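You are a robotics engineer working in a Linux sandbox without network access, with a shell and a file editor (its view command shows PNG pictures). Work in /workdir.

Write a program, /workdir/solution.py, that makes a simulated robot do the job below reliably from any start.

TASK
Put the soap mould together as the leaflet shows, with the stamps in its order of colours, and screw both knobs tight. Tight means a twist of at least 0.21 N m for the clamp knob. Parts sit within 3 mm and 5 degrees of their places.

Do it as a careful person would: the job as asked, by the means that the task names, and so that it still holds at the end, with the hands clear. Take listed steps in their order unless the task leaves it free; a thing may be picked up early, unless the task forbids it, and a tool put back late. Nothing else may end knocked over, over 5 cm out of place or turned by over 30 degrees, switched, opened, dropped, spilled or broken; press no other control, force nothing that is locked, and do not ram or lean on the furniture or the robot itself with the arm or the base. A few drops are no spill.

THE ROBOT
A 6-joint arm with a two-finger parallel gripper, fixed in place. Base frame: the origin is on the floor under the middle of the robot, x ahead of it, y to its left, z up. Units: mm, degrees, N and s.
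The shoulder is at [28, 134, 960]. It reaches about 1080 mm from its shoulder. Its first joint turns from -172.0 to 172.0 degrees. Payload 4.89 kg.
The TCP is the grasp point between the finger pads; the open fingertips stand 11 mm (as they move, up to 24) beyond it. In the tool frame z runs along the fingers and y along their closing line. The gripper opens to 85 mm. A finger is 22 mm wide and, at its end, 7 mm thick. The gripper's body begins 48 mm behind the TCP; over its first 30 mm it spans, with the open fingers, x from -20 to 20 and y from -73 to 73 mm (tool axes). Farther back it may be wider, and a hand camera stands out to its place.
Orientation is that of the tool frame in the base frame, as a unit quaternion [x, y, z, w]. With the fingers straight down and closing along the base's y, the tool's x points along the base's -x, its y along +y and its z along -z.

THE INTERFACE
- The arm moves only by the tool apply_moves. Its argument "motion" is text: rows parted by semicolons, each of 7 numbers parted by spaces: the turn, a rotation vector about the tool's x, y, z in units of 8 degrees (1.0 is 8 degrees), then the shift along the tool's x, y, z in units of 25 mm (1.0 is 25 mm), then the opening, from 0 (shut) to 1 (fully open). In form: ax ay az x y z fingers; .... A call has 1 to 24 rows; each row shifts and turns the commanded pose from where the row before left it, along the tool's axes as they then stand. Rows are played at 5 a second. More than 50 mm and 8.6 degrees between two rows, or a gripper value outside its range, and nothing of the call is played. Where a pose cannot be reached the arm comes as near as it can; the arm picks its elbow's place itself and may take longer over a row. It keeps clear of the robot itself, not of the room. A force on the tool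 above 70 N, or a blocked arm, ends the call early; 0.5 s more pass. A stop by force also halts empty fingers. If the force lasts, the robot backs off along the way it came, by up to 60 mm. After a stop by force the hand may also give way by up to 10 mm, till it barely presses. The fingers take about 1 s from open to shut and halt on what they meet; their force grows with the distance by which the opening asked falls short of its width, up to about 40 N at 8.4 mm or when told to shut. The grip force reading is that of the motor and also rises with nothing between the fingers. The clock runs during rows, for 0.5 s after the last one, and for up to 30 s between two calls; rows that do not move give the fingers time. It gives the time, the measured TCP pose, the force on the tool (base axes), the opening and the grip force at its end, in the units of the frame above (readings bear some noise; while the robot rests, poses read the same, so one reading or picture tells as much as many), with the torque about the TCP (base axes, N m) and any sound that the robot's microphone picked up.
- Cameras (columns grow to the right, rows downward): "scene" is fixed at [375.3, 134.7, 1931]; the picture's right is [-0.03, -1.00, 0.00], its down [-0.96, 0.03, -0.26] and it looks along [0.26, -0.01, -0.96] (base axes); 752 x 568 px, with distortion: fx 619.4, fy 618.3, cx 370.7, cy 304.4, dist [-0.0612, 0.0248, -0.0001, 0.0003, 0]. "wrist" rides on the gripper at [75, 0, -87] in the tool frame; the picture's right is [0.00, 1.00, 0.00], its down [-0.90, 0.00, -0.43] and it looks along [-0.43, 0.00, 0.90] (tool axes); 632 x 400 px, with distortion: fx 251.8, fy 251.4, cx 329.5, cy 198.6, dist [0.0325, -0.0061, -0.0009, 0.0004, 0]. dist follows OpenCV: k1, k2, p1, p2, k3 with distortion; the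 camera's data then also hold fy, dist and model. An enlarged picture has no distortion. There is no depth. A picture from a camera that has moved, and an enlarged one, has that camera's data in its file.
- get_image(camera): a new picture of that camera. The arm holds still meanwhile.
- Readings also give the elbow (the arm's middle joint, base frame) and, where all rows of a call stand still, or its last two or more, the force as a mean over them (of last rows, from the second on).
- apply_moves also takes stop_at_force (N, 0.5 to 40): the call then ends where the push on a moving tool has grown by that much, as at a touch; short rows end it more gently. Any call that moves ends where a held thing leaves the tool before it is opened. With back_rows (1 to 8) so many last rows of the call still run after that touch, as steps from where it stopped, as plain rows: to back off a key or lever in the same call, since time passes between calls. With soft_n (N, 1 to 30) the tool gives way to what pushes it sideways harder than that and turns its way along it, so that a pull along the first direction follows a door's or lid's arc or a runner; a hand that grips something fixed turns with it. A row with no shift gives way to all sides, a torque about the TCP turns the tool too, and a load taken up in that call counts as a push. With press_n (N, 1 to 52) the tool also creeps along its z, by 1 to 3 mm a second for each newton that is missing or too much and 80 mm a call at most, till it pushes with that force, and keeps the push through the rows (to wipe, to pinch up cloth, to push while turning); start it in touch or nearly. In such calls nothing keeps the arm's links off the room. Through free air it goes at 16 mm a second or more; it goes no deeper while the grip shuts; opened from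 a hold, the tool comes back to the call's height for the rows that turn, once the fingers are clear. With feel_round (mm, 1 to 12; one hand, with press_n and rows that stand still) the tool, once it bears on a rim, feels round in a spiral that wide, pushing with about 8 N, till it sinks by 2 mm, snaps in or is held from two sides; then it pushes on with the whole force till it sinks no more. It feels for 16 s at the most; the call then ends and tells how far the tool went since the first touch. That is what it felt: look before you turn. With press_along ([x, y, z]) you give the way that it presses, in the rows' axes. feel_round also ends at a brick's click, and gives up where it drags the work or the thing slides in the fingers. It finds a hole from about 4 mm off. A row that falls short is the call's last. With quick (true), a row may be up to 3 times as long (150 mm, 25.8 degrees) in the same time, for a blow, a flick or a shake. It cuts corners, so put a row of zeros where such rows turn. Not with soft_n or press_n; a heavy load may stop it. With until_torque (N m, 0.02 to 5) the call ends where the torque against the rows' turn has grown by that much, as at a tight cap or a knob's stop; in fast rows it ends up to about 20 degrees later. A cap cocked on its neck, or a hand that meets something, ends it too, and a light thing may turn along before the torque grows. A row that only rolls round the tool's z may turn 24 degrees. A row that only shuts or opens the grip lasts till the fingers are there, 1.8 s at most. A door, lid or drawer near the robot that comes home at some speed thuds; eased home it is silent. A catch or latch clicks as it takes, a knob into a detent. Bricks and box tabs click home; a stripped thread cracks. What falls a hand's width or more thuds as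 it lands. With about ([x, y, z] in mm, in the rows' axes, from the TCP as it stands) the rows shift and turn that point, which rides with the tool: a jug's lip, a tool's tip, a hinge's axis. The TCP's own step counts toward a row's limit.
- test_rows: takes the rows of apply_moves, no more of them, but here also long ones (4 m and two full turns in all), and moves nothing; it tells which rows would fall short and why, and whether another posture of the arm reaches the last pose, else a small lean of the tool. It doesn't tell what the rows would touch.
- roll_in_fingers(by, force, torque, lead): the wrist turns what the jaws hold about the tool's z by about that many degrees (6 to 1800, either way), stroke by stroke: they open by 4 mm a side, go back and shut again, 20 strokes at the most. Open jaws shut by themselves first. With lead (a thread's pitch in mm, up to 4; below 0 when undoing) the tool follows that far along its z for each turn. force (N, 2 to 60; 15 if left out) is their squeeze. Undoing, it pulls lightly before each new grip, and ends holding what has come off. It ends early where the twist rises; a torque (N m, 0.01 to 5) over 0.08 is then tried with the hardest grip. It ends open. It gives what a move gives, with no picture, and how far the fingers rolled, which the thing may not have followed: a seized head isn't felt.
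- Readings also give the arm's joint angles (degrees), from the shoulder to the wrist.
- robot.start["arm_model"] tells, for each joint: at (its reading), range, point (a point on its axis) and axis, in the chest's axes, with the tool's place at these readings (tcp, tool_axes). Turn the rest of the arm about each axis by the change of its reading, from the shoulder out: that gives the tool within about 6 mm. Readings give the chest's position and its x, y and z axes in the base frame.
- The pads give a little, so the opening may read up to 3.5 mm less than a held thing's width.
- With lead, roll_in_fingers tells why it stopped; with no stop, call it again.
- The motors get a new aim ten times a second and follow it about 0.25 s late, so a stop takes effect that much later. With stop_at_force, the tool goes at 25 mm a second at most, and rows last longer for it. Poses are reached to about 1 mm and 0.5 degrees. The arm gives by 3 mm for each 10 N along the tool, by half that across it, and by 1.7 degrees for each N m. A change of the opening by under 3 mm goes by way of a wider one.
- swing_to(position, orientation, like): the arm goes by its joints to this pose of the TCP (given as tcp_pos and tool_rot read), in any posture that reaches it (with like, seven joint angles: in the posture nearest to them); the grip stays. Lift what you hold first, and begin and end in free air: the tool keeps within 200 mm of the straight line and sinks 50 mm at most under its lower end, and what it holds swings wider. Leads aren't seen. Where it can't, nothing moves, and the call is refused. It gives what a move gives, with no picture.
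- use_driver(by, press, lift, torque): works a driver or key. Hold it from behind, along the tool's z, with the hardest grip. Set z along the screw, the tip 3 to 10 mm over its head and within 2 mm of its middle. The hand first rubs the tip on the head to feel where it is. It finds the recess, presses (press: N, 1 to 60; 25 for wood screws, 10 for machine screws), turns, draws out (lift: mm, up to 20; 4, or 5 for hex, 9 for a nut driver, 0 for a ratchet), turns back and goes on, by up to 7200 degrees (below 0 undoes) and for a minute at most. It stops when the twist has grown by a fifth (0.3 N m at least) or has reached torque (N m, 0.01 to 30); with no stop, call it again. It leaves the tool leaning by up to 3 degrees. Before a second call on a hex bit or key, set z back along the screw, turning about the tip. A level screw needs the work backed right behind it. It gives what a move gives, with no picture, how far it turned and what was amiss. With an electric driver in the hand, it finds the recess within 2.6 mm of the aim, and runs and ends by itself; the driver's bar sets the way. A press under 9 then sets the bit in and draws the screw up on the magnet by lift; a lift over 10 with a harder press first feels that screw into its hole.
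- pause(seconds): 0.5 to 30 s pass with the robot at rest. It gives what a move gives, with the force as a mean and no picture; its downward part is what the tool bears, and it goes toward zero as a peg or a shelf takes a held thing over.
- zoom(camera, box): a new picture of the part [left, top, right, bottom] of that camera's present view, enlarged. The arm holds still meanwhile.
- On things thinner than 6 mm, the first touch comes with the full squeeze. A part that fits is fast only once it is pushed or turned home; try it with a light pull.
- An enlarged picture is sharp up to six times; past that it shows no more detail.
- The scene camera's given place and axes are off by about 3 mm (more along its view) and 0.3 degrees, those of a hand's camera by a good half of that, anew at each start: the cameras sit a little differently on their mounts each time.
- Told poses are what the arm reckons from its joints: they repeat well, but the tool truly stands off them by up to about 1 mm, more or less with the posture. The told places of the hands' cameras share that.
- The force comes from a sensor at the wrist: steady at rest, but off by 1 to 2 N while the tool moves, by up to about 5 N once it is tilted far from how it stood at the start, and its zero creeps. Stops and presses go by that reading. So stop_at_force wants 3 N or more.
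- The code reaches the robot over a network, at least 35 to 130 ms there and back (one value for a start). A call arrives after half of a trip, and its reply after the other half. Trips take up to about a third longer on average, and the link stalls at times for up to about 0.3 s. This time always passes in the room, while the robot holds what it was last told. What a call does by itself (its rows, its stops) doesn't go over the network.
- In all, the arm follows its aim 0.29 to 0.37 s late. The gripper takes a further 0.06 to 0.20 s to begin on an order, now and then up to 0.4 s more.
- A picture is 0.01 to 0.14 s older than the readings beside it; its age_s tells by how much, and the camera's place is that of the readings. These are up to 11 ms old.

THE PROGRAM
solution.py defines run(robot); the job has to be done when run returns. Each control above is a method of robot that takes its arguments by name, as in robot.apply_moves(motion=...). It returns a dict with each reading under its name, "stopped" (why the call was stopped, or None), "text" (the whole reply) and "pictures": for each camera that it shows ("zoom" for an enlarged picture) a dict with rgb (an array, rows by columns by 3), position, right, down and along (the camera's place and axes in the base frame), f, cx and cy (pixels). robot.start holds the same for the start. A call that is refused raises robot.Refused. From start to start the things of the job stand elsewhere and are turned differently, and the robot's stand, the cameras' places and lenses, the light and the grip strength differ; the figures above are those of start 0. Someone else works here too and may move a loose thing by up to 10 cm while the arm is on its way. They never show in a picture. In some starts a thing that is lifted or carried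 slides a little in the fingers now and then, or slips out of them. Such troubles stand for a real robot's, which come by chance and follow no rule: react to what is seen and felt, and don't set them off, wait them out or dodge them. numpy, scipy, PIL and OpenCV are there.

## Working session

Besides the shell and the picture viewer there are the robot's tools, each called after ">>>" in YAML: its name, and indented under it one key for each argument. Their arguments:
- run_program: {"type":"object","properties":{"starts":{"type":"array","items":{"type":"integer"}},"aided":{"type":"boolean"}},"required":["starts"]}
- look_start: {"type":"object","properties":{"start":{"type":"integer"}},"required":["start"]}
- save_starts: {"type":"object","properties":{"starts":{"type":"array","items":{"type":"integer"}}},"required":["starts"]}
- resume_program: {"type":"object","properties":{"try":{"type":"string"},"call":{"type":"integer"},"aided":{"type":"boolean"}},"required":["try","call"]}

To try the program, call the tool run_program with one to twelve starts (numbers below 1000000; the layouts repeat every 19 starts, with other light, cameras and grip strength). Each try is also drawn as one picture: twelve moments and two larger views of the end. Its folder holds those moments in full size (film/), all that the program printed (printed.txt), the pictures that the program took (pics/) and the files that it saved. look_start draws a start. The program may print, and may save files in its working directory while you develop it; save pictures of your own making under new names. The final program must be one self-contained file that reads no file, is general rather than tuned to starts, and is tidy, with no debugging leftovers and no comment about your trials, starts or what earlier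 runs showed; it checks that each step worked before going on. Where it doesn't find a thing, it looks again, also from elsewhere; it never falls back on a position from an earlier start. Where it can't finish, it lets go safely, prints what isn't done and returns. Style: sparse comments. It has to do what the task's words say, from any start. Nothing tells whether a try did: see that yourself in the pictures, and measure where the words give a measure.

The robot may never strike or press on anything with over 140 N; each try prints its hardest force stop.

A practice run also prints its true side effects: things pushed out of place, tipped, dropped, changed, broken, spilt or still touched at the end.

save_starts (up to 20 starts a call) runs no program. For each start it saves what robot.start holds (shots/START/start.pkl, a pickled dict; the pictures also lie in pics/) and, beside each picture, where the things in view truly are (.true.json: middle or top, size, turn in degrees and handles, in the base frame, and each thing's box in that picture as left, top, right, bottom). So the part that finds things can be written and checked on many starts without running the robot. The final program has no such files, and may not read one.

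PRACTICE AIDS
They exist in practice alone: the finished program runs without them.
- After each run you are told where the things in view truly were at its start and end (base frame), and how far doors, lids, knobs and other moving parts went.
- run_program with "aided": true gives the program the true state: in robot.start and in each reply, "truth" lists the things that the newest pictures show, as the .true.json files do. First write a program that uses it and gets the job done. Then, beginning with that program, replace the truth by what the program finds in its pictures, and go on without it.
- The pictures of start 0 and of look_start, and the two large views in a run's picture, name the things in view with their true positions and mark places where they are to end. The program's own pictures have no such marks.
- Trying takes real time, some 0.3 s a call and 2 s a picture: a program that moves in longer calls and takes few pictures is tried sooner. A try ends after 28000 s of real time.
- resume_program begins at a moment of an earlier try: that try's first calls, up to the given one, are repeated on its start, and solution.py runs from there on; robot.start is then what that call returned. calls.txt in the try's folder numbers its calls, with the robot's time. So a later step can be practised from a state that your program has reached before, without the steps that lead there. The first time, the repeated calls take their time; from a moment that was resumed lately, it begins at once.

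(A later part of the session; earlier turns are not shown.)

```bash
cd /workdir; cat src/d_vision.py src/e_bench.py
```

```text
# ---------------------------------------------------------------- pictures and edge fitting

class View:
    """An enlarged picture from the hand's camera."""

    def __init__(self, picture, eye, opening):
        self.eye, self.opening, self.rgb = eye, opening, picture["rgb"]
        axes = np.array([picture["right"], picture["down"], picture["along"]], float).T
        self.told = pose(Rotation.from_matrix(axes).as_matrix(), picture["position"])
        self.f, self.centre = picture["f"], np.array([picture["cx"], picture["cy"]])
        self.levels = {}

    @property
    def T(self):
        return self.told @ self.eye.error

    @property
    def tool(self):
        return self.told @ inv(self.eye.mount)

    def level(self, n):
        if n not in self.levels:
            self.levels[n] = cv2.pyrDown(self.level(n - 1)) if n else self.rgb.astype(np.float32)
        return self.levels[n]

    def project(self, points):
        local = carry(inv(self.T), points)
        return local[..., :2] / np.maximum(local[..., 2:], 1) * self.f + self.centre

    def ray(self, pixel):
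        return self.T[:3, :3] @ np.r_[(np.asarray(pixel) - self.centre) / self.f, 1]

    def frames(self, pixels, border=4):
        return ((pixels > border) & (pixels < np.array(self.rgb.shape[1::-1]) - 1 - border)).all(-1)

    def shows(self, points, solids=(), grow=1.0):
        """Which points lie in the picture with neither the fingers nor the solids before them."""
        seen = self.frames(self.project(points))
        eye, tool = self.T[:3, 3], self.tool
        for solid in [part.moved(tool) for part in finger_solids(self.opening)] + list(solids):
            if seen.any():
                seen[seen] = ~solid.hides(eye, points[seen], grow)
        return seen

    def free(self):
        """A mask of the pixels that the fingers leave free."""
        mask = np.pad(np.ones(np.array(self.rgb.shape[:2]) - 2, np.uint8), 1)
        for solid in finger_solids(self.opening)[1:]:
            if solid.T[2, 3] > -70:
                outline = self.project(carry(self.tool, solid.skin(200)))
                hull = cv2.convexHull(np.clip(outline, -9000, 9000).astype(np.int32))
                cv2.fillConvexPoly(mask, hull, 0)
                cv2.polylines(mask, [hull], True, 0, int(self.f / 40))
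        return mask

    def colours(self, points):
        pixels = self.project(points).astype(np.float32)
        grid = pixels.reshape(len(pixels), -1, 2)
        return cv2.remap(self.level(0), grid[..., 0], grid[..., 1], cv2.INTER_LINEAR).reshape(*pixels.shape[:-1], 3)


class Eye:
    """The hand's camera: where it is told to sit, and how far it truly sits from there."""

    def __init__(self, robot, arm):
        self.robot, self.arm = robot, arm
        self.lens = robot.start["pictures"]["wrist"]
        self.size = np.array(self.lens["rgb"].shape[1::-1], float)
        self.error, self.mount, self.mounts = np.eye(4), CAMERA, []

    def zoom(self, middle, times):
        half = self.size / times / 2
        middle = np.clip(middle, half, self.size - half)
        reply = self.robot.zoom(camera="wrist", box=[float(v) for v in (*middle - half, *middle + half)])
        view = View(reply["pictures"]["zoom"], self, self.arm.width)
        self.mounts.append(gap(CAMERA, inv(self.arm.T) @ view.told))
        self.mount = CAMERA @ twist(np.median(self.mounts, axis=0))
        return view

    def pixels(self, tool, points):
        local = carry(inv(tool @ self.mount), points)
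        flat = local[..., :2] / np.maximum(local[..., 2:], 1)
        spread = (flat ** 2).sum(-1, keepdims=True)
        k1, k2 = self.lens["dist"][:2]
        warp = 1 + k1 * np.minimum(spread, 2.5) + k2 * np.minimum(spread, 2.5) ** 2
        return flat * warp * self.lens["f"] + (self.lens["cx"], self.lens["cy"])

    def shoot(self, points, least=2.5, most=6.0):
        """As few pictures as hold the points, each enlarged at least so many times."""
        pixels = self.pixels(self.arm.T, points)
        pixels = pixels[((pixels > 0) & (pixels < self.size)).all(1)]
        if not len(pixels):
            return []
        low, high = pixels.min(0) - 7, pixels.max(0) + 7
        counts = np.ceil((high - low) / self.size * least).astype(int)
        cell = (high - low) / counts
        times = min(most, (self.size / cell).min())
        middles = [low + cell * (np.array(index) + 0.5) for index in np.ndindex(*counts)]
        return [self.zoom(m, times) for m in middles if (np.abs(pixels - m) < cell / 2).all(1).any()]

    def panorama(self):
        return [self.zoom(self.size * (u, v), 2.4) for v in (0.21, 0.6) for u in (0.3, 0.7)]


class Trace:
    """The edges of a shape that one view shows, and the picture's contrast across them."""
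    STEP = 0.5

    def __init__(self, shape, T, view, solids):
        self.view = view
        eye = carry(inv(T), view.T[:3, 3])
        sight = unit(eye - shape.edges[:, :3])
        facing = np.maximum((sight * shape.edges[:, 6:9]).sum(1), (sight * shape.edges[:, 9:]).sum(1))
        keep = (facing > 0.07) & (np.abs((sight * shape.edges[:, 3:6]).sum(1)) < 0.93)
        if not shape.disc:
            keep &= ~shape.solid.hides(eye, shape.edges[:, :3], -0.4)
        keep[keep] = view.shows(carry(T, shape.edges[keep, :3]), solids, 0.8)
        self.edges, self.line = shape.edges[keep], shape.line[keep]

    def scan(self, T, reach):
        view = self.view
        points = carry(T, self.edges[:, :3])
        self.origin = view.project(points)
        along = unit(view.project(points + self.edges[:, 3:6] @ T[:3, :3].T) - self.origin)
        self.across = along[:, ::-1] * (1, -1)
        self.scale = view.f / np.median(carry(inv(view.T), points)[:, 2])
        self.reach = max(2.0, reach * self.scale)
        level = int(np.clip(np.ceil(np.log2(self.reach / 14)), 0, 3))
        self.grain = 2 ** level
        count = int((self.reach / self.grain + 3) / self.STEP)
        steps = np.arange(-count, count + 1) * self.STEP
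        self.offsets = steps * self.grain
        line = (self.origin / self.grain)[:, None] + steps[:, None] * self.across[:, None]
        profile = 0
        for aside in (-1.2, 0, 1.2):
            grid = (line + aside * along[:, None]).astype(np.float32)
            profile = profile + cv2.remap(view.level(level), grid[..., 0], grid[..., 1], cv2.INTER_CUBIC,
                                          borderMode=cv2.BORDER_REPLICATE) / 3
        slope = ndimage.gaussian_filter1d(profile, 0.75 / self.STEP, axis=1, order=1) / self.STEP
        light = ndimage.uniform_filter1d(profile.mean(2), 9, axis=1)
        self.contrast = np.linalg.norm(slope, axis=2) / (light + 40)
        self.strength = self.contrast ** 2 / (self.contrast ** 2 + 0.03 ** 2)

    def match(self):
        """For each sample the offset of the likeliest edge, and its strength."""
        c = self.contrast
        peak = np.zeros(c.shape, bool)
        peak[:, 1:-1] = (c[:, 1:-1] >= c[:, :-2]) & (c[:, 1:-1] > c[:, 2:])
        merit = peak * self.strength * c ** 0.3 * np.exp(-(self.offsets / self.reach) ** 2)
        best = np.clip(merit.argmax(1), 1, c.shape[1] - 2)
        rows = np.arange(len(best))
        before, at, after = c[rows, best - 1], c[rows, best], c[rows, best + 1]
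        fine = np.clip((before - after) / (2 * (before - 2 * at + after) - 1e-9), -1, 1)
        return self.offsets[best] + fine * self.STEP * self.grain, self.strength[rows, best] * peak[rows, best]

    def slopes(self, T):
        """Pixels across each edge for a step of the part (six numbers) and of the camera (six more)."""
        to_camera = inv(self.view.T) @ T
        local = carry(to_camera, self.edges[:, :3])
        sideways = -(self.across * local[:, :2]).sum(1) / local[:, 2]
        push = np.c_[self.across, sideways] * self.view.f / local[:, 2:]
        own = push @ to_camera[:3, :3]
        return np.hstack([own, np.radians(np.cross(self.edges[:, :3], own)), -push, -np.radians(np.cross(local, push))])


def traces_of(shape, T, views, solids):
    near = [s for s in solids if s.distance(T[:3, 3]) < shape.size.max() / 2 + 120
            and (s.T[2, 3] + np.abs(s.T[2, :3]) @ s.half > T[2, 3] - shape.size.min() / 2 + 2)]
    traces = [Trace(shape, T, view, near) for view in views
              if view.frames(view.project(carry(T, shape.edges[::7, :3]))).any()]
    return [trace for trace in traces if len(trace.edges) > 5]


def slide(traces, T, moves, reach):
    """Of some small steps of the part, the one that lays most of its edges on contrast."""
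    total = np.zeros(len(moves))
    for trace in traces:
        trace.scan(T, reach)
        index = np.rint((trace.slopes(T)[:, :6] @ moves.T - trace.offsets[0]) / (trace.STEP * trace.grain))
        inside = (index >= 0) & (index < len(trace.offsets))
        merit = trace.strength * np.minimum(trace.contrast / 0.15, 1) ** 0.5
        found = np.take_along_axis(merit, np.where(inside, index, 0).astype(int), 1) * inside
        total += (found / np.sqrt(np.bincount(trace.line)[trace.line])[:, None]).sum(0)
    return moves[np.argmax(total - 1e-3 * np.linalg.norm(moves, axis=1))]


def support(traces, T, doubt=3.0):
    """The share of the visible edges that the pictures bear out; short edges count for more than their length."""
    hits, weights = [[0.5]], [[doubt]]
    for trace in traces:
        trace.scan(T, 0.8)
        offset, strength = trace.match()
        hits.append(np.minimum(strength / 0.5, 1) * (np.abs(offset) < np.hypot(1.2, 0.5 * trace.scale)))
        weights.append(1 / np.sqrt(np.bincount(trace.line)[trace.line]))
    return np.average(np.concatenate(hits), weights=np.concatenate(weights))


def fit(shape, T, views, solids=(), slack=(3, 3, 1, 1, 1, 2), search=0.0, reaches=(2, 1.2, 0.7, 0.5), eye=None):
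    """Lays a shape's edges on those in the views. Gives its pose and their support.

    slack is how far the pose may be from T, along and round its own axes; search is the radius of a first
    search over the table; with eye, that camera's error is fitted too.
    """
    traces = traces_of(shape, T, views, solids)
    if not traces:
        return T, 0.0
    if search:
        span = np.linspace(-search, search, 2 * int(min(search / 0.6, 12)) + 1)
        moves = np.array([(x, y, 0) for x in span for y in span]) @ T[:3, :3]
        T = T @ twist(slide(traces, T, np.hstack([moves, 0 * moves]), 1.3 * search))
        traces = traces_of(shape, T, views, solids) or traces
    guess, count = T, 12 if eye else 6
    stiffness = 1 / np.r_[slack, 2, 2, 2, 0.3, 0.3, 0.3][:count] ** 2
    for reach in reaches:
        slopes, offsets, weights, widths = [], [], [], []
        for trace in traces:
            trace.scan(T, reach)
            offset, strength = trace.match()
            noise = np.hypot(0.5 * trace.grain, 0.12 * trace.scale)
            slopes.append(trace.slopes(T)[:, :count] / noise)
            offsets.append(offset / noise)
            weights.append(strength ** 2 / np.sqrt(np.bincount(trace.line)[trace.line]))
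            widths.append(np.full(len(offset), max(1.0, 0.25 * trace.reach / noise)))
        slopes, offsets, weights, widths = map(np.concatenate, (slopes, offsets, weights, widths))
        drift = np.r_[gap(guess, T), gap(np.eye(4), eye.error) if eye else []]
        step = np.zeros(count)
        for loosen in (3, 2, 1.4, 1, 1):
            trust = weights / (1 + ((offsets - slopes @ step) / (widths * loosen)) ** 2) ** 2
            step = np.linalg.solve(slopes.T @ (slopes * trust[:, None]) + np.diag(stiffness),
                                   slopes.T @ (trust * offsets) - stiffness * drift)
        T = T @ twist(step[:6])
        if eye:
            eye.error = eye.error @ twist(step[6:])
    return T, support(traces, T)


# ---------------------------------------------------------------- the bench and the ways across it

class Part:
    def __init__(self, shape, T):
        self.shape, self.T = shape, T
        self.fitted, self.tight, self.failures = False, False, 0

    @property
    def solid(self):
        return self.shape.solid.moved(self.T)


def floor_at(point):
    """The height of what lies under a point of the mould's frame."""
    if abs(point[0]) < BASE.size[0] / 2 and abs(point[1]) < BASE.size[1] / 2:
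        return 0.0
    return MAT if MAT_X[0] < point[0] < MAT_X[1] and MAT_Y[0] < point[1] < MAT_Y[1] else TABLE


class Bench:
    """What is known to stand within reach."""

    def __init__(self, arm):
        self.arm = arm
        self.mould = self.frame = self.leaflet = self.held = self.hold = None
        self.fixed = [block((300, 1400), (-900, 1100), (0, BENCH_HEIGHT + 100))]
        self.parts, self.gone = [], []

    def set_mould(self, T):
        self.mould = T
        self.frame = shift(*T[:3, 3]) @ turn(Z, bearing(T[:3, 0]))
        self.fixed = [solid.moved(self.frame) for solid in fixtures()]
        self.fixed.append(self.leaflet or LEAFLET_ROOM.moved(self.frame))

    def set_leaflet(self, T):
        self.fixed[-1] = self.leaflet = block((-214, 214), (-155, 152), (-130, 3)).moved(T)

    def local(self, points):
        return carry(inv(self.frame), points)

    def missing(self, shape):
        return KIT[shape] - sum(part.shape is shape for part in self.parts)

    def forget(self, part):
        self.parts.remove(part)
        self.gone.append(part)

    def solids(self, *without):
        return self.fixed + [part.solid for part in self.parts if part not in without and part is not self.held]

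    def room(self, T, obstacles, opening, load=None):
        """How much room the hand, its load and the arm have with the tool at T."""
        posture = self.arm.posture(T)
        if posture is None or abs(posture[0]) > ROLL_LIMIT:
            return -np.inf
        groups = hand_balls(round(opening)) + ((load,) if load else ())
        least = 30.0
        for points, radii in groups:
            least = min(least, obstacles.room(carry(T, points), radii))
            if least < -3:
                return least
        return min(least, obstacles.room(posture[1], posture[2] + 12))

    def route(self, goal):
        """The corners of the lowest clear way from the tool's place to the goal."""
        arm, obstacles = self.arm, Obstacles(self.solids())
        opening = max(arm.width, arm.opening)
        load = loose_load = None
        if self.held:
            points = carry(self.hold, self.held.shape.solid.skin(6))
            load, loose_load = (points, 0.0), (points, 0.12 * np.linalg.norm(points, axis=1))

        def clear(A, B, margin):
            return all(self.room(T, obstacles, opening, loose_load if margin > 8 else load) > margin
                       for T in arm.between(A, B, 14))

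        start = arm.aim
        tight = [min(self.room(T, obstacles, opening, load), 8) - 1.5 for T in (start, goal)]
        low = max(start[2, 3], goal[2, 3])
        if min(tight) > 6 and clear(start, goal, 20):
            return [goal]
        for pull, detour in ((0, False), (0.7, False), (0, True), (0.7, True)):
            for lift in (0, 12, 25, 40, 60, 85, 120, 170, 230):
                corners = []
                for T in (start, goal):
                    rise = low + lift - T[2, 3]
                    corners.append(shift(*(rise * Z + pull * rise * unit((arm.origin - T[:3, 3]) * (1, 1, 0)))) @ T)
                if detour:
                    corners.insert(1, downward((550, 180, low + lift), 190))
                if (all(clear(A, B, 11) for A, B in zip(corners, corners[1:]))
                        and clear(start, corners[0], tight[0]) and clear(corners[-1], goal, tight[1])):
                    return corners + [goal]
        raise Trouble("there is no clear way for the hand")

    def go(self, goal, rest=1):
        if not self.arm.travel(*self.route(goal), rest=rest):
            raise Trouble("the move ended early: %s" % (self.arm.reply["stopped"] or "out of reach"))

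    def vantage(self, target, distance, lean, around=0.0, above=12.0):
        """A clear tool pose from which the camera sees the target at this distance and lean from upright.

        around is the side that it looks from, 0 being the robot's; above is the sight line's angle to the fingers.
        """
        obstacles = Obstacles(self.solids())
        toward = bearing(self.arm.origin - target) % 360
        wanted = (turn(Z, toward + around) @ turn(Y, lean))[:3, 2]
        spare = (turn(Z, toward) @ turn(Y, 55))[:3, 2]
        for share, stretch, heading in itertools.product(np.linspace(0, 1, 11), (1, 1.25), (0, -35, 35)):
            away = unit(wanted + share * (spare - wanted))
            T = downward((0, 0, 0), toward + heading)
            T = swing((T @ turn(Y, -above))[:3, 2], -away) @ T
            T = shift(*(target + stretch * distance * away - carry(T, CAMERA[:3, 3]))) @ T
            if self.room(T, obstacles, self.arm.opening) > 18:
                return T
        raise Trouble("there is no clear place to look from")
```

```bash
cd /workdir; cat src/g_plan.py; cat dev/log.py; cat dev/build.py; sed -n '/^class Sighting/,$p' src/f_find.py
```

```text
# ---------------------------------------------------------------- grips and moves

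APPROACH = 32.0
DEPTHS = {SIDE: 18, END: 16, LONG: 16, SHORT: 16, KNOB: 15}
ASIDE = {END: 27, LONG: 28, SHORT: 30}  # off the middle, to keep clear of the studs and the crossings


class Grip:
    """hold is the part's pose in the tool's frame; play is how much wider than the part the fingers open.

    A fitting grip may put the part in its place. A shallow one pinches the rim that stands above the mat.
    """

    def __init__(self, hold, width, play, cost=0.0, fitting=True, shallow=False):
        self.hold, self.width, self.play = hold, width, play
        self.cost, self.fitting, self.shallow = cost, fitting, shallow


@functools.lru_cache(None)
def grips_of(shape):
    aside = ASIDE.get(shape, 0)
    steepest = 0 if shape is KNOB else 30 if shape.disc else 15
    ways = [(Y, sign * Z, DEPTHS.get(shape, 9.5)) for sign in (-1, 1)]
    offsets = [0]
    if not shape.disc:
        ways += [(Z, sign * Y, min(shape.size[1] - 1.8, 16)) for sign in (-1, 1)]
        ways += [(-closing, entry, depth) for closing, entry, depth in ways]
        offsets = {0} | {sign * (aside + more) for sign in (-1, 1) for more in (0, 18, 36)}
    grips = []
    for (closing, entry, depth), offset, pitch, share in itertools.product(
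            ways, offsets, (0, 14, -14, 28, -28, 37, -37, 45, -45, 53, -53), (1, 0.8)):
        width, thickness = np.abs([closing, entry]) @ shape.size
        fitting = bool(entry[2] < 0 and abs(pitch) <= steepest)
        depth = share * (depth + 7 * (abs(pitch) > 20 and thickness > 30))
        lean = np.radians(pitch)
        tool = (pose(np.array([np.cross(closing, entry), closing, entry]).T, 0)
                @ shift(offset + 11 * np.cos(lean) * np.clip(pitch / 45, -1, 1), 0, depth - thickness / 2 - 11 * abs(np.sin(lean)))
                @ turn(Y, pitch) @ shift(z=-tip_length(width)))
        cost = abs(pitch) / 10 + 6 * (1 - share) + abs(abs(offset) - aside * fitting) / 12 + 0.3 * (offset > 0)
        for play, dearer in ((14, 0), (7, 2.5)):
            if all((shape.solid.distance(carry(tool, points)) - radii).min() > 2
                   for points, radii in hand_balls(round(width + play))[1:]):
                grips.append(Grip(inv(tool), width, play, cost + dearer, fitting))
        if closing[2] and pitch == offset == 0 and share == 1 and shape.size[1] > MAT - TABLE + 2:
            tool = tool @ shift(z=shape.size[1] - (MAT - TABLE) - depth)
            grips.append(Grip(inv(tool), width, 7, 15, False, True))
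    return sorted(grips, key=lambda grip: grip.cost)


def tipped(place, seat, x, y, z, roll, pitch):
    """A board's pose at its slot's mouth, shifted and tipped over its leading corner by shares of the full angles."""
    corner = place.shape.size * (0.5, 0.5, -0.5)
    tip = turn(Y, pitch * place.tipping[1]) @ turn(X, -roll * place.tipping[0])
    return seat @ shift(x, y, z + place.mouth) @ about(corner, tip)


class Move:
    """Take the part as it lies at start with this grip, and leave it at end."""

    def __init__(self, cost, start, grip, end, final):
        self.cost, self.start, self.grip, self.end, self.final = cost, start, grip, end, final


class Planner:
    """Finds a way to take a part to its place, putting it down in between where one grip will not do."""

    def __init__(self, bench, part, place):
        self.bench, self.part, self.shape, self.place = bench, part, part.shape, place
        self.obstacles = Obstacles(bench.solids(part))
        self.seat = functools.lru_cache(None)(self.best_seat)
        self.skews = (0,)  # leans of the pads against a part that is too far off for a square grip

    def crowding(self, T, grip):
        """The cost of taking or leaving the part at T with this grip."""
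        tool, opening = T @ inv(grip.hold), grip.width + grip.play
        if tool[2, 2] > -0.5 or not (self.bench.arm.reaches(tool) and self.bench.arm.reaches(raised(tool, 50))):
            return np.inf
        if min(self.bench.room(tool, self.obstacles, width) for width in (opening, grip.width)) < 1.2 - 3 * grip.shallow:
            return np.inf
        least = min(self.bench.room(tool @ shift(z=-back), self.obstacles, opening) for back in (8, 20, APPROACH))
        if least < 1.2:
            return np.inf
        return 0.6 * max(0, 8 - least) + (self.bench.arm.posture(tool)[0] / 130) ** 2 + angle(tool[:3, 2], -Z) / 40

    def best_start(self, T, grip):
        if self.shape.disc and self.shape is not KNOB and abs(T[2, 2]) < 0.99:
            T = T @ turn(Z, bearing(T[2, :2]))
        pads = carry(inv(grip.hold), 12 * Z)
        skews = self.skews if T is self.part.T else (0,)
        starts = [(abs(skew) / 3, T @ twin @ about(pads, turn(X, skew))) for twin in self.shape.twins for skew in skews]
        return min(((cost + self.crowding(start, grip), start) for cost, start in starts), key=lambda pair: pair[0])

    def best_seat(self, grip):
        place, found = self.place, [(np.inf, None)]
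        for twin in self.shape.twins:
            seat = self.bench.mould @ place.T @ twin
            cost = self.crowding(seat, Grip(grip.hold, grip.width, min(grip.play, 10)))
            above = [raised(seat, place.mouth + 40)] + ([tipped(place, seat, -2, -2, -2, 1, 1)] if place.tipping else [])
            if cost < np.inf and all(self.bench.room(T @ inv(grip.hold), self.obstacles, grip.width) > 1.5 for T in above):
                found.append((cost, seat))
        return min(found, key=lambda pair: pair[0])

    def direct(self, T):
        best = Move(np.inf, None, None, None, True)
        for grip in grips_of(self.shape):
            if grip.cost > best.cost - 0.5:
                break
            if grip.fitting:
                cost, start = self.best_start(T, grip)
                if grip.cost + cost < best.cost and grip.cost + cost + self.seat(grip)[0] < best.cost:
                    best = Move(grip.cost + cost + self.seat(grip)[0], start, grip, self.seat(grip)[1], True)
        return best

    def spots(self):
        """Free spots on the mat and the table, the roomiest and handiest first."""
        bench = self.bench
        grid = np.array([(x, y, 0) for x in range(-200, 200, 30) for y in range(-580, 600, 30)], float)
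        grid[:, 2] = [floor_at(point) for point in grid]
        points = carry(bench.frame, grid)
        room = np.min([solid.distance(points) for solid in self.obstacles.solids[2:]], axis=0)
        reach = np.linalg.norm((points - bench.arm.origin)[:, :2], axis=1)
        merit = np.minimum(room, 130) - 0.2 * np.abs(reach - 660) - 0.05 * np.linalg.norm(points - self.part.T[:3, 3], axis=1)
        spots = []
        for index in np.argsort(-merit):
            if room[index] > 30 and all(np.linalg.norm(points[index] - old) > 70 for old in spots):
                spots.append(points[index])
        return spots[:10]

    def rests(self, stances):
        """Poses with the part standing free in one of these stances."""
        skin, others = self.shape.solid.skin(12), Obstacles(self.obstacles.solids[2:])
        for spot, yaw, stance in itertools.product(self.spots, range(0, 360, 45), stances):
            T = shift(*spot) @ turn(Z, yaw) @ shift(z=np.abs(stance[2, :3]) @ self.shape.size / 2) @ stance
            floors = {floor_at(corner) for corner in self.bench.local(carry(T, Solid(np.eye(4), self.shape.size / 2 + 8).skin(400)))}
            if len(floors) == 1 and self.bench.local(carry(T, skin))[:, 0].min() > TABLE_X[0] + 20 and others.room(carry(T, skin)) > 15:
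                yield T

    def parking(self, grip):
        """Where to put down a part that is held in this way."""
        stances = [np.eye(4), turn(X, 90), turn(X, -90), turn(X, 180), turn(Y, 90), turn(Y, -90)]
        for stance in stances:
            if (stance @ inv(grip.hold))[2, 2] < -0.5:
                for T in self.rests([stance]):
                    if self.crowding(T, grip) < np.inf:
                        return T
        raise Trouble("there is nowhere to put the %s down" % self.shape.name)

    def staged(self, T, stages, choices=8):
        """The best first move of a way that leads through these stages, each a list of stances."""
        if not stages:
            return self.direct(T) if self.place else Move(0, None, None, None, True)
        start = functools.lru_cache(None)(lambda grip: self.best_start(T, grip))
        found, dead_ends = [], 0
        for rest in self.rests(stages[0]):
            for grip in grips_of(self.shape):
                if (rest @ inv(grip.hold))[2, 2] < -0.5 and start(grip)[0] < np.inf and self.crowding(rest, grip) < np.inf:
                    cost = grip.cost + start(grip)[0] + self.crowding(rest, grip) + self.staged(rest, stages[1:], 1).cost
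                    if cost < np.inf:
                        found.append(Move(cost, start(grip)[1], grip, rest, False))
                    dead_ends += cost == np.inf
                    break
            if len(found) >= choices or dead_ends >= 2 * choices:
                break
        return min(found + [Move(np.inf, None, None, None, False)], key=lambda move: move.cost)

    def next_move(self):
        """None if there is no way. Without a place, the move only takes the part out of the way."""
        T, up = self.part.T, upward(self.part.T)
        upright, on_end = [np.eye(4)], [turn(Y, 90), turn(Y, -90)]
        as_it_is = [turn(X, 90 * np.sign(T[2, 1]) if up == 1 else 180)]
        if max((T @ twin)[2, 2] for twin in self.shape.twins) > 0.6:
            ways = [[], [upright]]
        elif up == 0 or self.shape.disc and up == 1:
            ways = [[upright]]
        else:
            ways = [[on_end, upright], [as_it_is, on_end, upright]]
        ways = ways if self.place else [ways[-1][:1]]
        for self.skews, stages in [((0,), stages) for stages in ways] + [((-18, -10, 10, 18), ways[-1])]:
            move = self.staged(T, stages)
            if move.cost < np.inf:
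                return move
        return None


import pickle, os, time as _t, traceback
np.set_printoptions(precision=1, suppress=True, linewidth=200)
_S = {'n': 0, 'calls': 0}
def _log(*a):
    with open('log.txt', 'a') as f: print('%4d %6.1f' % (_S['calls'], _S['job'].arm.reply['clock']), *a, file=f)
def _p6(T):
    L = inv(_S['job'].bench.frame) @ T
    return np.r_[L[:3, 3], Rotation.from_matrix(L[:3, :3]).as_euler('xyz', degrees=True)]
def _keep(tag, sg, T0, T):
    _S['n'] += 1; eye = _S['job'].scout.eye
    d = dict(tag=tag, shape=sg.shape.name, T0=T0, T=T, white=sg.white, error=eye.error, mount=eye.mount, solids=[(s.T, s.half, s.disc) for s in sg.solids],
             views=[dict(rgb=cv2.imencode('.jpg', v.rgb, [1, 97, cv2.IMWRITE_JPEG_SAMPLING_FACTOR, cv2.IMWRITE_JPEG_SAMPLING_FACTOR_444])[1], told=v.told, f=v.f, centre=v.centre, opening=v.opening) for v in sg.views])
    with open('sights.pkl', 'ab') as f: pickle.dump(d, f)
    return _S['n'] - 1
def _wrap(cls, name, after):
    old = getattr(cls, name)
    def new(self, *a, **k):
        r = old(self, *a, **k); after(self, r, *a, **k); return r
    setattr(cls, name, new)
import sys as _sys
def _fit_after(sg, r, T, *a, **k):
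    who = _sys._getframe(2).f_code.co_name
    if who in ('pick', 'measure_hold', 'advance', 'check_place'): _log('  %s#%d' % (who, _keep(who, sg, T, r[0])), gap(T, r[0]), '%.2f' % r[1])
def _rec_after(sg, r, T, *a):
    who = _sys._getframe(2).f_code.co_name
    if who == 'inspect': _log('  inspect#%d' % _keep(who, sg, T, r[0]), sg.shape.name, _p6(r[0]), gap(T, r[0])[:3], '%.2f' % r[1])
    elif _S['job'].left: _log('  stock#%d' % _keep(who, sg, T, r[0]), sg.shape.name, _p6(r[0]), '%.2f' % r[1])
_wrap(Sighting, 'fit', _fit_after); _wrap(Sighting, 'recognise', _rec_after)
def _move_after(pl, m):
    if m is None: return _log('  plan none')
    _log('  plan', 'final' if m.final else 'stage', 'c%.1f' % m.cost, 'play', m.grip.play, 'tool', _p6(m.start @ inv(m.grip.hold)), '->', _p6(m.end @ inv(m.grip.hold)))
_wrap(Planner, 'next_move', _move_after)
_wrap(Hand, 'push_home', lambda h, r, tool: _log('  push', r, (h.arm.T - tool)[:3, 3], 'F', h.arm.force, 'w', h.arm.width))
def _cal_after(s, r, v): _log('cal', s.bench.mould[:3, 3], np.round(gap(s.bench.frame, s.bench.mould)[3:], 2).tolist(), round(bearing(s.bench.mould[:3, 0]), 2), np.round(gap(np.eye(4), s.eye.error), 2).tolist())
_wrap(Scout, 'calibrate', _cal_after)
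def _state():
    job = _S['job']; b = job.bench; e = job.scout.eye
    d = dict(mould=b.mould, leaflet=(b.leaflet.T, b.leaflet.half), parts=[(p.shape.name, p.T, p.fitted, p.tight) for p in b.parts], eye=(e.lens, e.size, e.error, e.mount, e.mounts),
             white=job.scout.white, order=job.scout.order, done=20 - len(job.left), opening=job.arm.opening, aim=job.arm.aim, origin=job.arm.origin)
    pickle.dump(d, open('state%02d.pkl' % d['done'], 'wb'))
_fill = Job.fill
def _fill2(job, place):
    _state(); _log('PLACE', 20 - len(job.left), place.shape.name); _fill(job, place)
Job.fill = _fill2
_init = Trouble.__init__
def _tr(self, *a): _init(self, *a); _log('TROUBLE', *a)
Trouble.__init__ = _tr
class _Robot:
    def __init__(s, r): s.r = r; s.start = r.start; s.Refused = r.Refused
    def __getattr__(s, name):
        def call(**k):
            r = getattr(s.r, name)(**k); _S['calls'] += 1
            odd = {q: v for q, v in r.items() if v and ('sound' in q or 'hear' in q or q == 'stopped' or 'reach' in q)}
            f = np.linalg.norm(r.get('contact_force', [0]))
            if odd or name == 'roll_in_fingers' or f > 15: _log('    ', name, odd, 'F', r.get('contact_force'), 'w', r.get('gripper_width'), r.get('gripper_force'), 'z', r.get('tcp_pos', [0, 0, 0])[2], *([r['text'].replace('\n', ' ')[-150:]] if name == 'roll_in_fingers' and odd else []))
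            return r
        return call
_jinit = Job.__init__
def _ji(job, robot):
    if RESUME:
        d = pickle.load(open(RESUME, 'rb')); robot.start = dict(robot.start); robot.start['pictures'] = {'wrist': d['eye'][0]}
        robot.start['arm_model'] = {'point': [d['origin'] - robot.start['chest position']]}
    _jinit(job, robot); _S['job'] = job
    if RESUME:
        SH = {s.name: s for s in KIT}; b = job.bench; e = job.scout.eye
        b.leaflet = Solid(*d['leaflet']); b.set_mould(d['mould']); e.lens, e.size, e.error, e.mount, e.mounts = d['eye']
        for n, T, fitted, tight in d['parts']: p = Part(SH[n], T); p.fitted, p.tight = fitted, tight; b.parts.append(p)
        job.scout.white, job.scout.order, job.arm.opening, job.arm.aim = d['white'], d['order'], d['opening'], d['aim']
        Scout.first_look = lambda s: None
        globals()['places'] = lambda order, old=places: [old(order)[i] for i in (ONLY or range(d['done'], 20))]
Job.__init__ = _ji
RESUME = ONLY = None
_run = run
def run(robot):
    try: _run(_Robot(robot))
    except Exception: traceback.print_exc(limit=-4); _log(traceback.format_exc())
import sys,glob
src=''.join(open(f).read() for f in sorted(glob.glob('/workdir/src/*.py')))
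open('/workdir/dev/lib.py','w').write(src)
for h in sys.argv[1:]: src+='\n\n'+open('/workdir/dev/'+h+'.py').read()
open('/workdir/solution.py','w').write(src.rstrip()+'\n')
compile(src,'solution','exec')
class Sighting:
    """Some views of one part."""

    def __init__(self, shape, views, solids, white):
        self.shape, self.views, self.solids, self.white = shape, views, solids, white

    def fit(self, T, slack, reaches=(1.8, 1.2, 0.7, 0.5), search=0.0):
        """The pose near T that fits best, and how sure it is by edges and colour."""
        T, backing = fit(self.shape, T, self.views, self.solids, slack, search, reaches)
        return T, backing * min(1, 0.3 + colour_match(self.shape, T, self.views, self.solids, self.white) / 0.8)

    def best(self, fits):
        return max(fits, key=lambda found: found[1] + 0.06 * self.shape.disc * found[0][2, 2])

    def recognise(self, T, search):
        """Like fit, for a part that lies loose and may be tilted or either way up."""
        shape = self.shape
        slack = (4, 4, 3, 6, 6, 10) if shape.disc else (4, 4, 3, 3, 3, 3)
        T, _ = self.best(self.fit(guess, slack, reaches, radius) for guess in [T] + rest_poses(shape, T, self.solids)
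                         for radius, reaches in ((0, (1.8, 1.2, 0.7)), (search, (3, 2, 1.2, 0.7))))
        spins = [turn(Z, yaw) for yaw in ((0, 15, 30) if shape is KNOB else (0,))]
        T, sureness = self.best(self.fit(T @ flip @ spin, (2, 2, 2, 2, 2, 8))
                                for flip in (np.eye(4), turn(X, 180)) for spin in spins)
        resting = [self.fit(guess, (1, 1, 0.5, 0.5, 0.5, 2)) for guess in rest_poses(shape, T, self.solids)]
        return max([(T, sureness - 0.03)] + resting, key=lambda found: found[1])


def take_stock(stations, bench, xs, ys, white, heights):
    """Adds to the bench's list the missing parts that lie on this stretch of the table, at one of these heights."""
    views = sum(stations, [])
    layer = functools.lru_cache(None)(lambda z: Layer(stations, bench.frame @ shift(z=z), xs, ys, white))

    def hints(shape):
        if shape.disc:
            return [hint for z in {15 * round((z + 6) / 15) for z in heights} for hint in layer(z).discs(shape)]
        return [(score, T @ shift(z=-shape.size[up] / 2) @ turn(X, 90 * (2 - up)))
                for up in (2, 1) for z in {5 * round((z + shape.size[up]) / 5) for z in heights}
                for score, T in layer(z).rectangles(shape.material, shape.size[0], shape.size[3 - up])]

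    def taken(shape, T):
        core = carry(T, np.outer(np.linspace(-0.3, 0.3, 9), X) * shape.size)
        inside = [part.solid.distance(core) < shape.size.min() / 2 for part in bench.parts]
        inside += [bench.leaflet.distance(core) < 6, BASE.solid.distance(bench.local(core)) < 0]
        return (np.any(inside, axis=0).mean() > 0.5 or abs(bench.local(T[:3, 3])[1]) > TABLE_Y[1] - 10
                or sum(part.shape is shape and apart(part.T, T)[0] < 12 for part in bench.gone) > 1)

    for shape in sorted(KIT, key=lambda shape: -shape.size[0]):
        tried, found = [], []
        sighting = Sighting(shape, views, bench.solids(), white)
        for score, T in sorted(hints(shape) if bench.missing(shape) else [], key=lambda hint: -hint[0]):
            if len(tried) < 2 + 2 * bench.missing(shape) and all(apart(T, old)[0] > 12 for old in tried) and not taken(shape, T):
                tried.append(T)
                T, sureness = sighting.recognise(T, 4)
                found.append((score + sureness, T))
        for merit, T in sorted(found, key=lambda pair: -pair[0]):
            if merit > 1.05 and bench.missing(shape) and not taken(shape, T):
                bench.parts.append(Part(shape, T))
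```

```bash
cd /workdir; ls runs/019_start29 | head -50; grep -n "PLACE" runs/019_start29/log.txt; sed -n '/PLACE 8/,/PLACE 14/p' runs/019_start29/log.txt | cut -c1-200
```

```text
calls.txt
film
film.png
log.txt
pics
printed.txt
sights.pkl
solution.py
state00.pkl
state01.pkl
state02.pkl
state03.pkl
state04.pkl
state05.pkl
state06.pkl
state07.pkl
state08.pkl
state09.pkl
state10.pkl
state11.pkl
state12.pkl
state13.pkl
state14.pkl
3:  57   37.2 PLACE 0 pink stamp
11:  83  102.6 PLACE 1 yellow stamp
20: 103  128.6 PLACE 2 blue stamp
28: 127  160.8 PLACE 3 green stamp
36: 151  191.5 PLACE 4 blue stamp
44: 174  224.1 PLACE 5 green stamp
52: 198  257.5 PLACE 6 pink stamp
60: 224  296.2 PLACE 7 yellow stamp
68: 247  328.9 PLACE 8 mould side
76: 282  383.8 PLACE 9 mould side
84: 312  421.3 PLACE 10 mould end
92: 339  464.6 PLACE 11 mould end
100: 367  503.8 PLACE 12 long divider
108: 394  540.0 PLACE 13 short divider
128: 441  630.4 PLACE 14 short divider
 247  328.9 PLACE 8 mould side
 253  333.3   inspect#40 mould side [-148.1    0.1    5.2    0.3   -0.   -90. ] [-0.   0.  -0.1] 0.98
 253  333.3   plan final c1.0 play 14 tool [-148.2    0.1   34.2  179.7    0.    90. ] -> [ 78.1   0.   46.4 179.9  -0.  -90. ]
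 256  339.7   pick#41 [ 0.2  0.3 -0.1  0.   0.   0. ] 0.92
 267  353.2   measure_hold#42 [-0.3 -0.6 -0.1  0.2 -0.4  0. ] 0.91
 271  361.2   measure_hold#43 [ 0.  -0.  -0.1 -0.  -0.  -0. ] 0.93
 278  380.1   push True [-0.3  0.7  0.4] F [-1.9  2.5  4.3] w 12.1
 282  383.8   advance#44 [-1.8  0.3  0.1 -0.1 -0.3 -0. ] 0.94
 282  383.8 PLACE 9 mould side
 288  389.3   inspect#45 mould side [-200.1    0.1    5.5  179.8    0.1   90. ] [ 0.1 -0.2 -0.2] 0.99
 288  389.3   plan final c0.9 play 14 tool [-200.2    0.1   34.5  179.8    0.1   90. ] -> [ -77.9    0.    46.6 -179.9    0.    90. ]
 291  395.0   pick#46 [-0.3  0.2  0.3  0.   0.1 -0. ] 0.91
 302  408.4   measure_hold#47 [-0.3 -0.6 -0.   0.2 -0.3  0.1] 0.92
 305  410.9   measure_hold#48 [-0.1 -0.   0.1 -0.   0.1  0. ] 0.93
 308  418.0   push True [ 0.6 -0.8  0.7] F [-4.4 -2.   7.7] w 12.1
 312  421.3   advance#49 [ 0.4  0.8 -0.4  0.2  0.1 -0. ] 0.94
 312  421.3 PLACE 10 mould end
 316  428.2   inspect#50 mould end [-60.1 214.9   2.5   0.    0.2   0.1] [ 0.1 -0.   0.1] 0.95
 316  428.2   plan final c2.6 play 14 tool [ -87.   214.8   31.1 -180.     0.2    0.1] -> [  27.1  123.    48.4 -180.    -0.1  180. ]
 320  436.1   pick#51 [ 0.2 -0.3  0.   0.  -0.2 -0.1] 0.95
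 328  444.9   measure_hold#52 [-1.2  0.7  0.1 -0.2 -0.2  0.1] 0.94
 332  452.6   measure_hold#53 [-0.2  0.  -0.2  0.   0.1 -0. ] 0.93
 335  461.5   push True [0.6 0.  0.4] F [-0.6  0.2  5.2] w 10.1
 339  464.6   advance#54 [-0.   0.1 -0.1 -0.   0.6 -0. ] 0.94
 339  464.6 PLACE 11 mould end
 343  469.9   inspect#55 mould end [-60.  259.    2.4   0.8   0.    0. ] [0.1 0.2 0. ] 0.97
 343  469.9   plan final c1.2 play 14 tool [ -33.   258.6   30.8  179.2   -0.  -180. ] -> [  27.1 -123.    48.5 -180.    -0.1  180. ]
 346  473.6   pick#56 [ 0.   0.1 -0.1  0.   0.2 -0. ] 0.95
 357  487.2   measure_hold#57 [-0.1 -0.8  0.3  0.3  0.2  0.1] 0.94
 360  491.2   measure_hold#58 [ 0.2  0.   0.   0.  -0.4 -0. ] 0.95
 363  499.9   push True [ 0.6 -0.   0.4] F [ 0.2 -2.2  6.5] w 10.1
 367  503.8   advance#59 [-0.1 -0.1 -0.1  0.  -0.4 -0.1] 0.87
 367  503.8 PLACE 12 long divider
 373  509.4   inspect#60 long divider [-60.  302.    2.7  -0.5  -0.  180. ] [-0.1 -0.   0.2] 0.97
 373  509.4   plan final c0.5 play 14 tool [-32.  301.7  31.  179.5  -0.  180. ] -> [   0.1  -28.    48.4 -179.9    0.    90. ]
 376  514.0   pick#61 [-0.2  0.3 -0.   0.1 -0.1  0.1] 0.97
 384  523.1   measure_hold#62 [-0.  -0.9  0.   0.2 -0.3 -0. ] 0.91
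 387  528.0   measure_hold#63 [ 0.   0.  -0.  -0.1 -0.   0.1] 0.93
 390  536.7   push True [0.1 0.2 0.7] F [-1.   0.5  6.5] w 4.0
 394  540.0   advance#64 [ 0.6  1.9 -0.3  0.8 -0.2  0. ] 0.97
 394  540.0 PLACE 13 short divider
 398  547.7   inspect#65 short divider [-60.  341.1   2.5   0.6   0.    0. ] [ 0.1  0.2 -0.1] 0.97
 398  547.7   plan final c0.1 play 14 tool [ -30.   340.8   30.9  179.4   -0.  -180. ] -> [  30.1    0.    48.3 -180.    -0.1  180. ]
 401  551.6   pick#66 [ 0.   0.1 -0.1 -0.   0.1 -0. ] 0.91
 409  560.4   measure_hold#67 [ 0.  -0.8  0.5  0.3  0.1 -0. ] 0.91
 412  564.2   measure_hold#68 [-0.  -0.  -0.2  0.  -0.2 -0. ] 0.69
 412  564.2   measure_hold#69 [-0.  -0.   0.7  0.   0.7 -0. ] 0.90
 415  573.5      apply_moves {'stopped': "stopped in row 7: the force on the tool changed by as much as was asked; the commanded pose now lies on the row's line, as far along as the tool got"} F [0.7,
 417  580.0      apply_moves {'stopped': "stopped in row 3: the force on the tool changed by as much as was asked; the commanded pose now lies on the row's line, as far along as the tool got"} F [0.4,
 419  585.7      apply_moves {'stopped': "stopped in row 3: the force on the tool changed by as much as was asked; the commanded pose now lies on the row's line, as far along as the tool got"} F [0.5,
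 419  587.0   push False [ 0.5 -0.4 12.9] F [ 0.5 -0.1  0.7] w 4.0
 423  590.8   measure_hold#70 [-0.1 -0.1 -0.1  0.   0.3  0.3] 0.56
 423  590.8   measure_hold#71 [ 0.  -0.   0.7 -0.   0.6  0. ] 0.91
 426  600.6      apply_moves {'stopped': "stopped in row 9: the force on the tool changed by as much as was asked; the commanded pose now lies on the row's line, as far along as the tool got"} F [0.3,
 428  607.6      apply_moves {'stopped': "stopped in row 4: the force on the tool changed by as much as was asked; the commanded pose now lies on the row's line, as far along as the tool got"} F [-0.1
 430  614.8   push False [ 0.7 -0.6  2.7] F [-0.4 -0.7 10.7] w 4.0
 434  618.8   measure_hold#72 [-0.4  0.  -1.1 -0.   0.2  0.1] 0.90
 437  624.6      apply_moves {'stopped': "stopped in row 11: the force on the tool changed by as much as was asked; the commanded pose now lies on the row's line, as far along as the tool got"} F [-0.
 437  627.3   push True [0.3 0.2 1.8] F [-1.9  0.3  9.1] w 4.0
 441  630.4   advance#73 [-0.2 -0.  -0.2  0.   0.2 -0. ] 0.93
 441  630.4 PLACE 14 short divider
```

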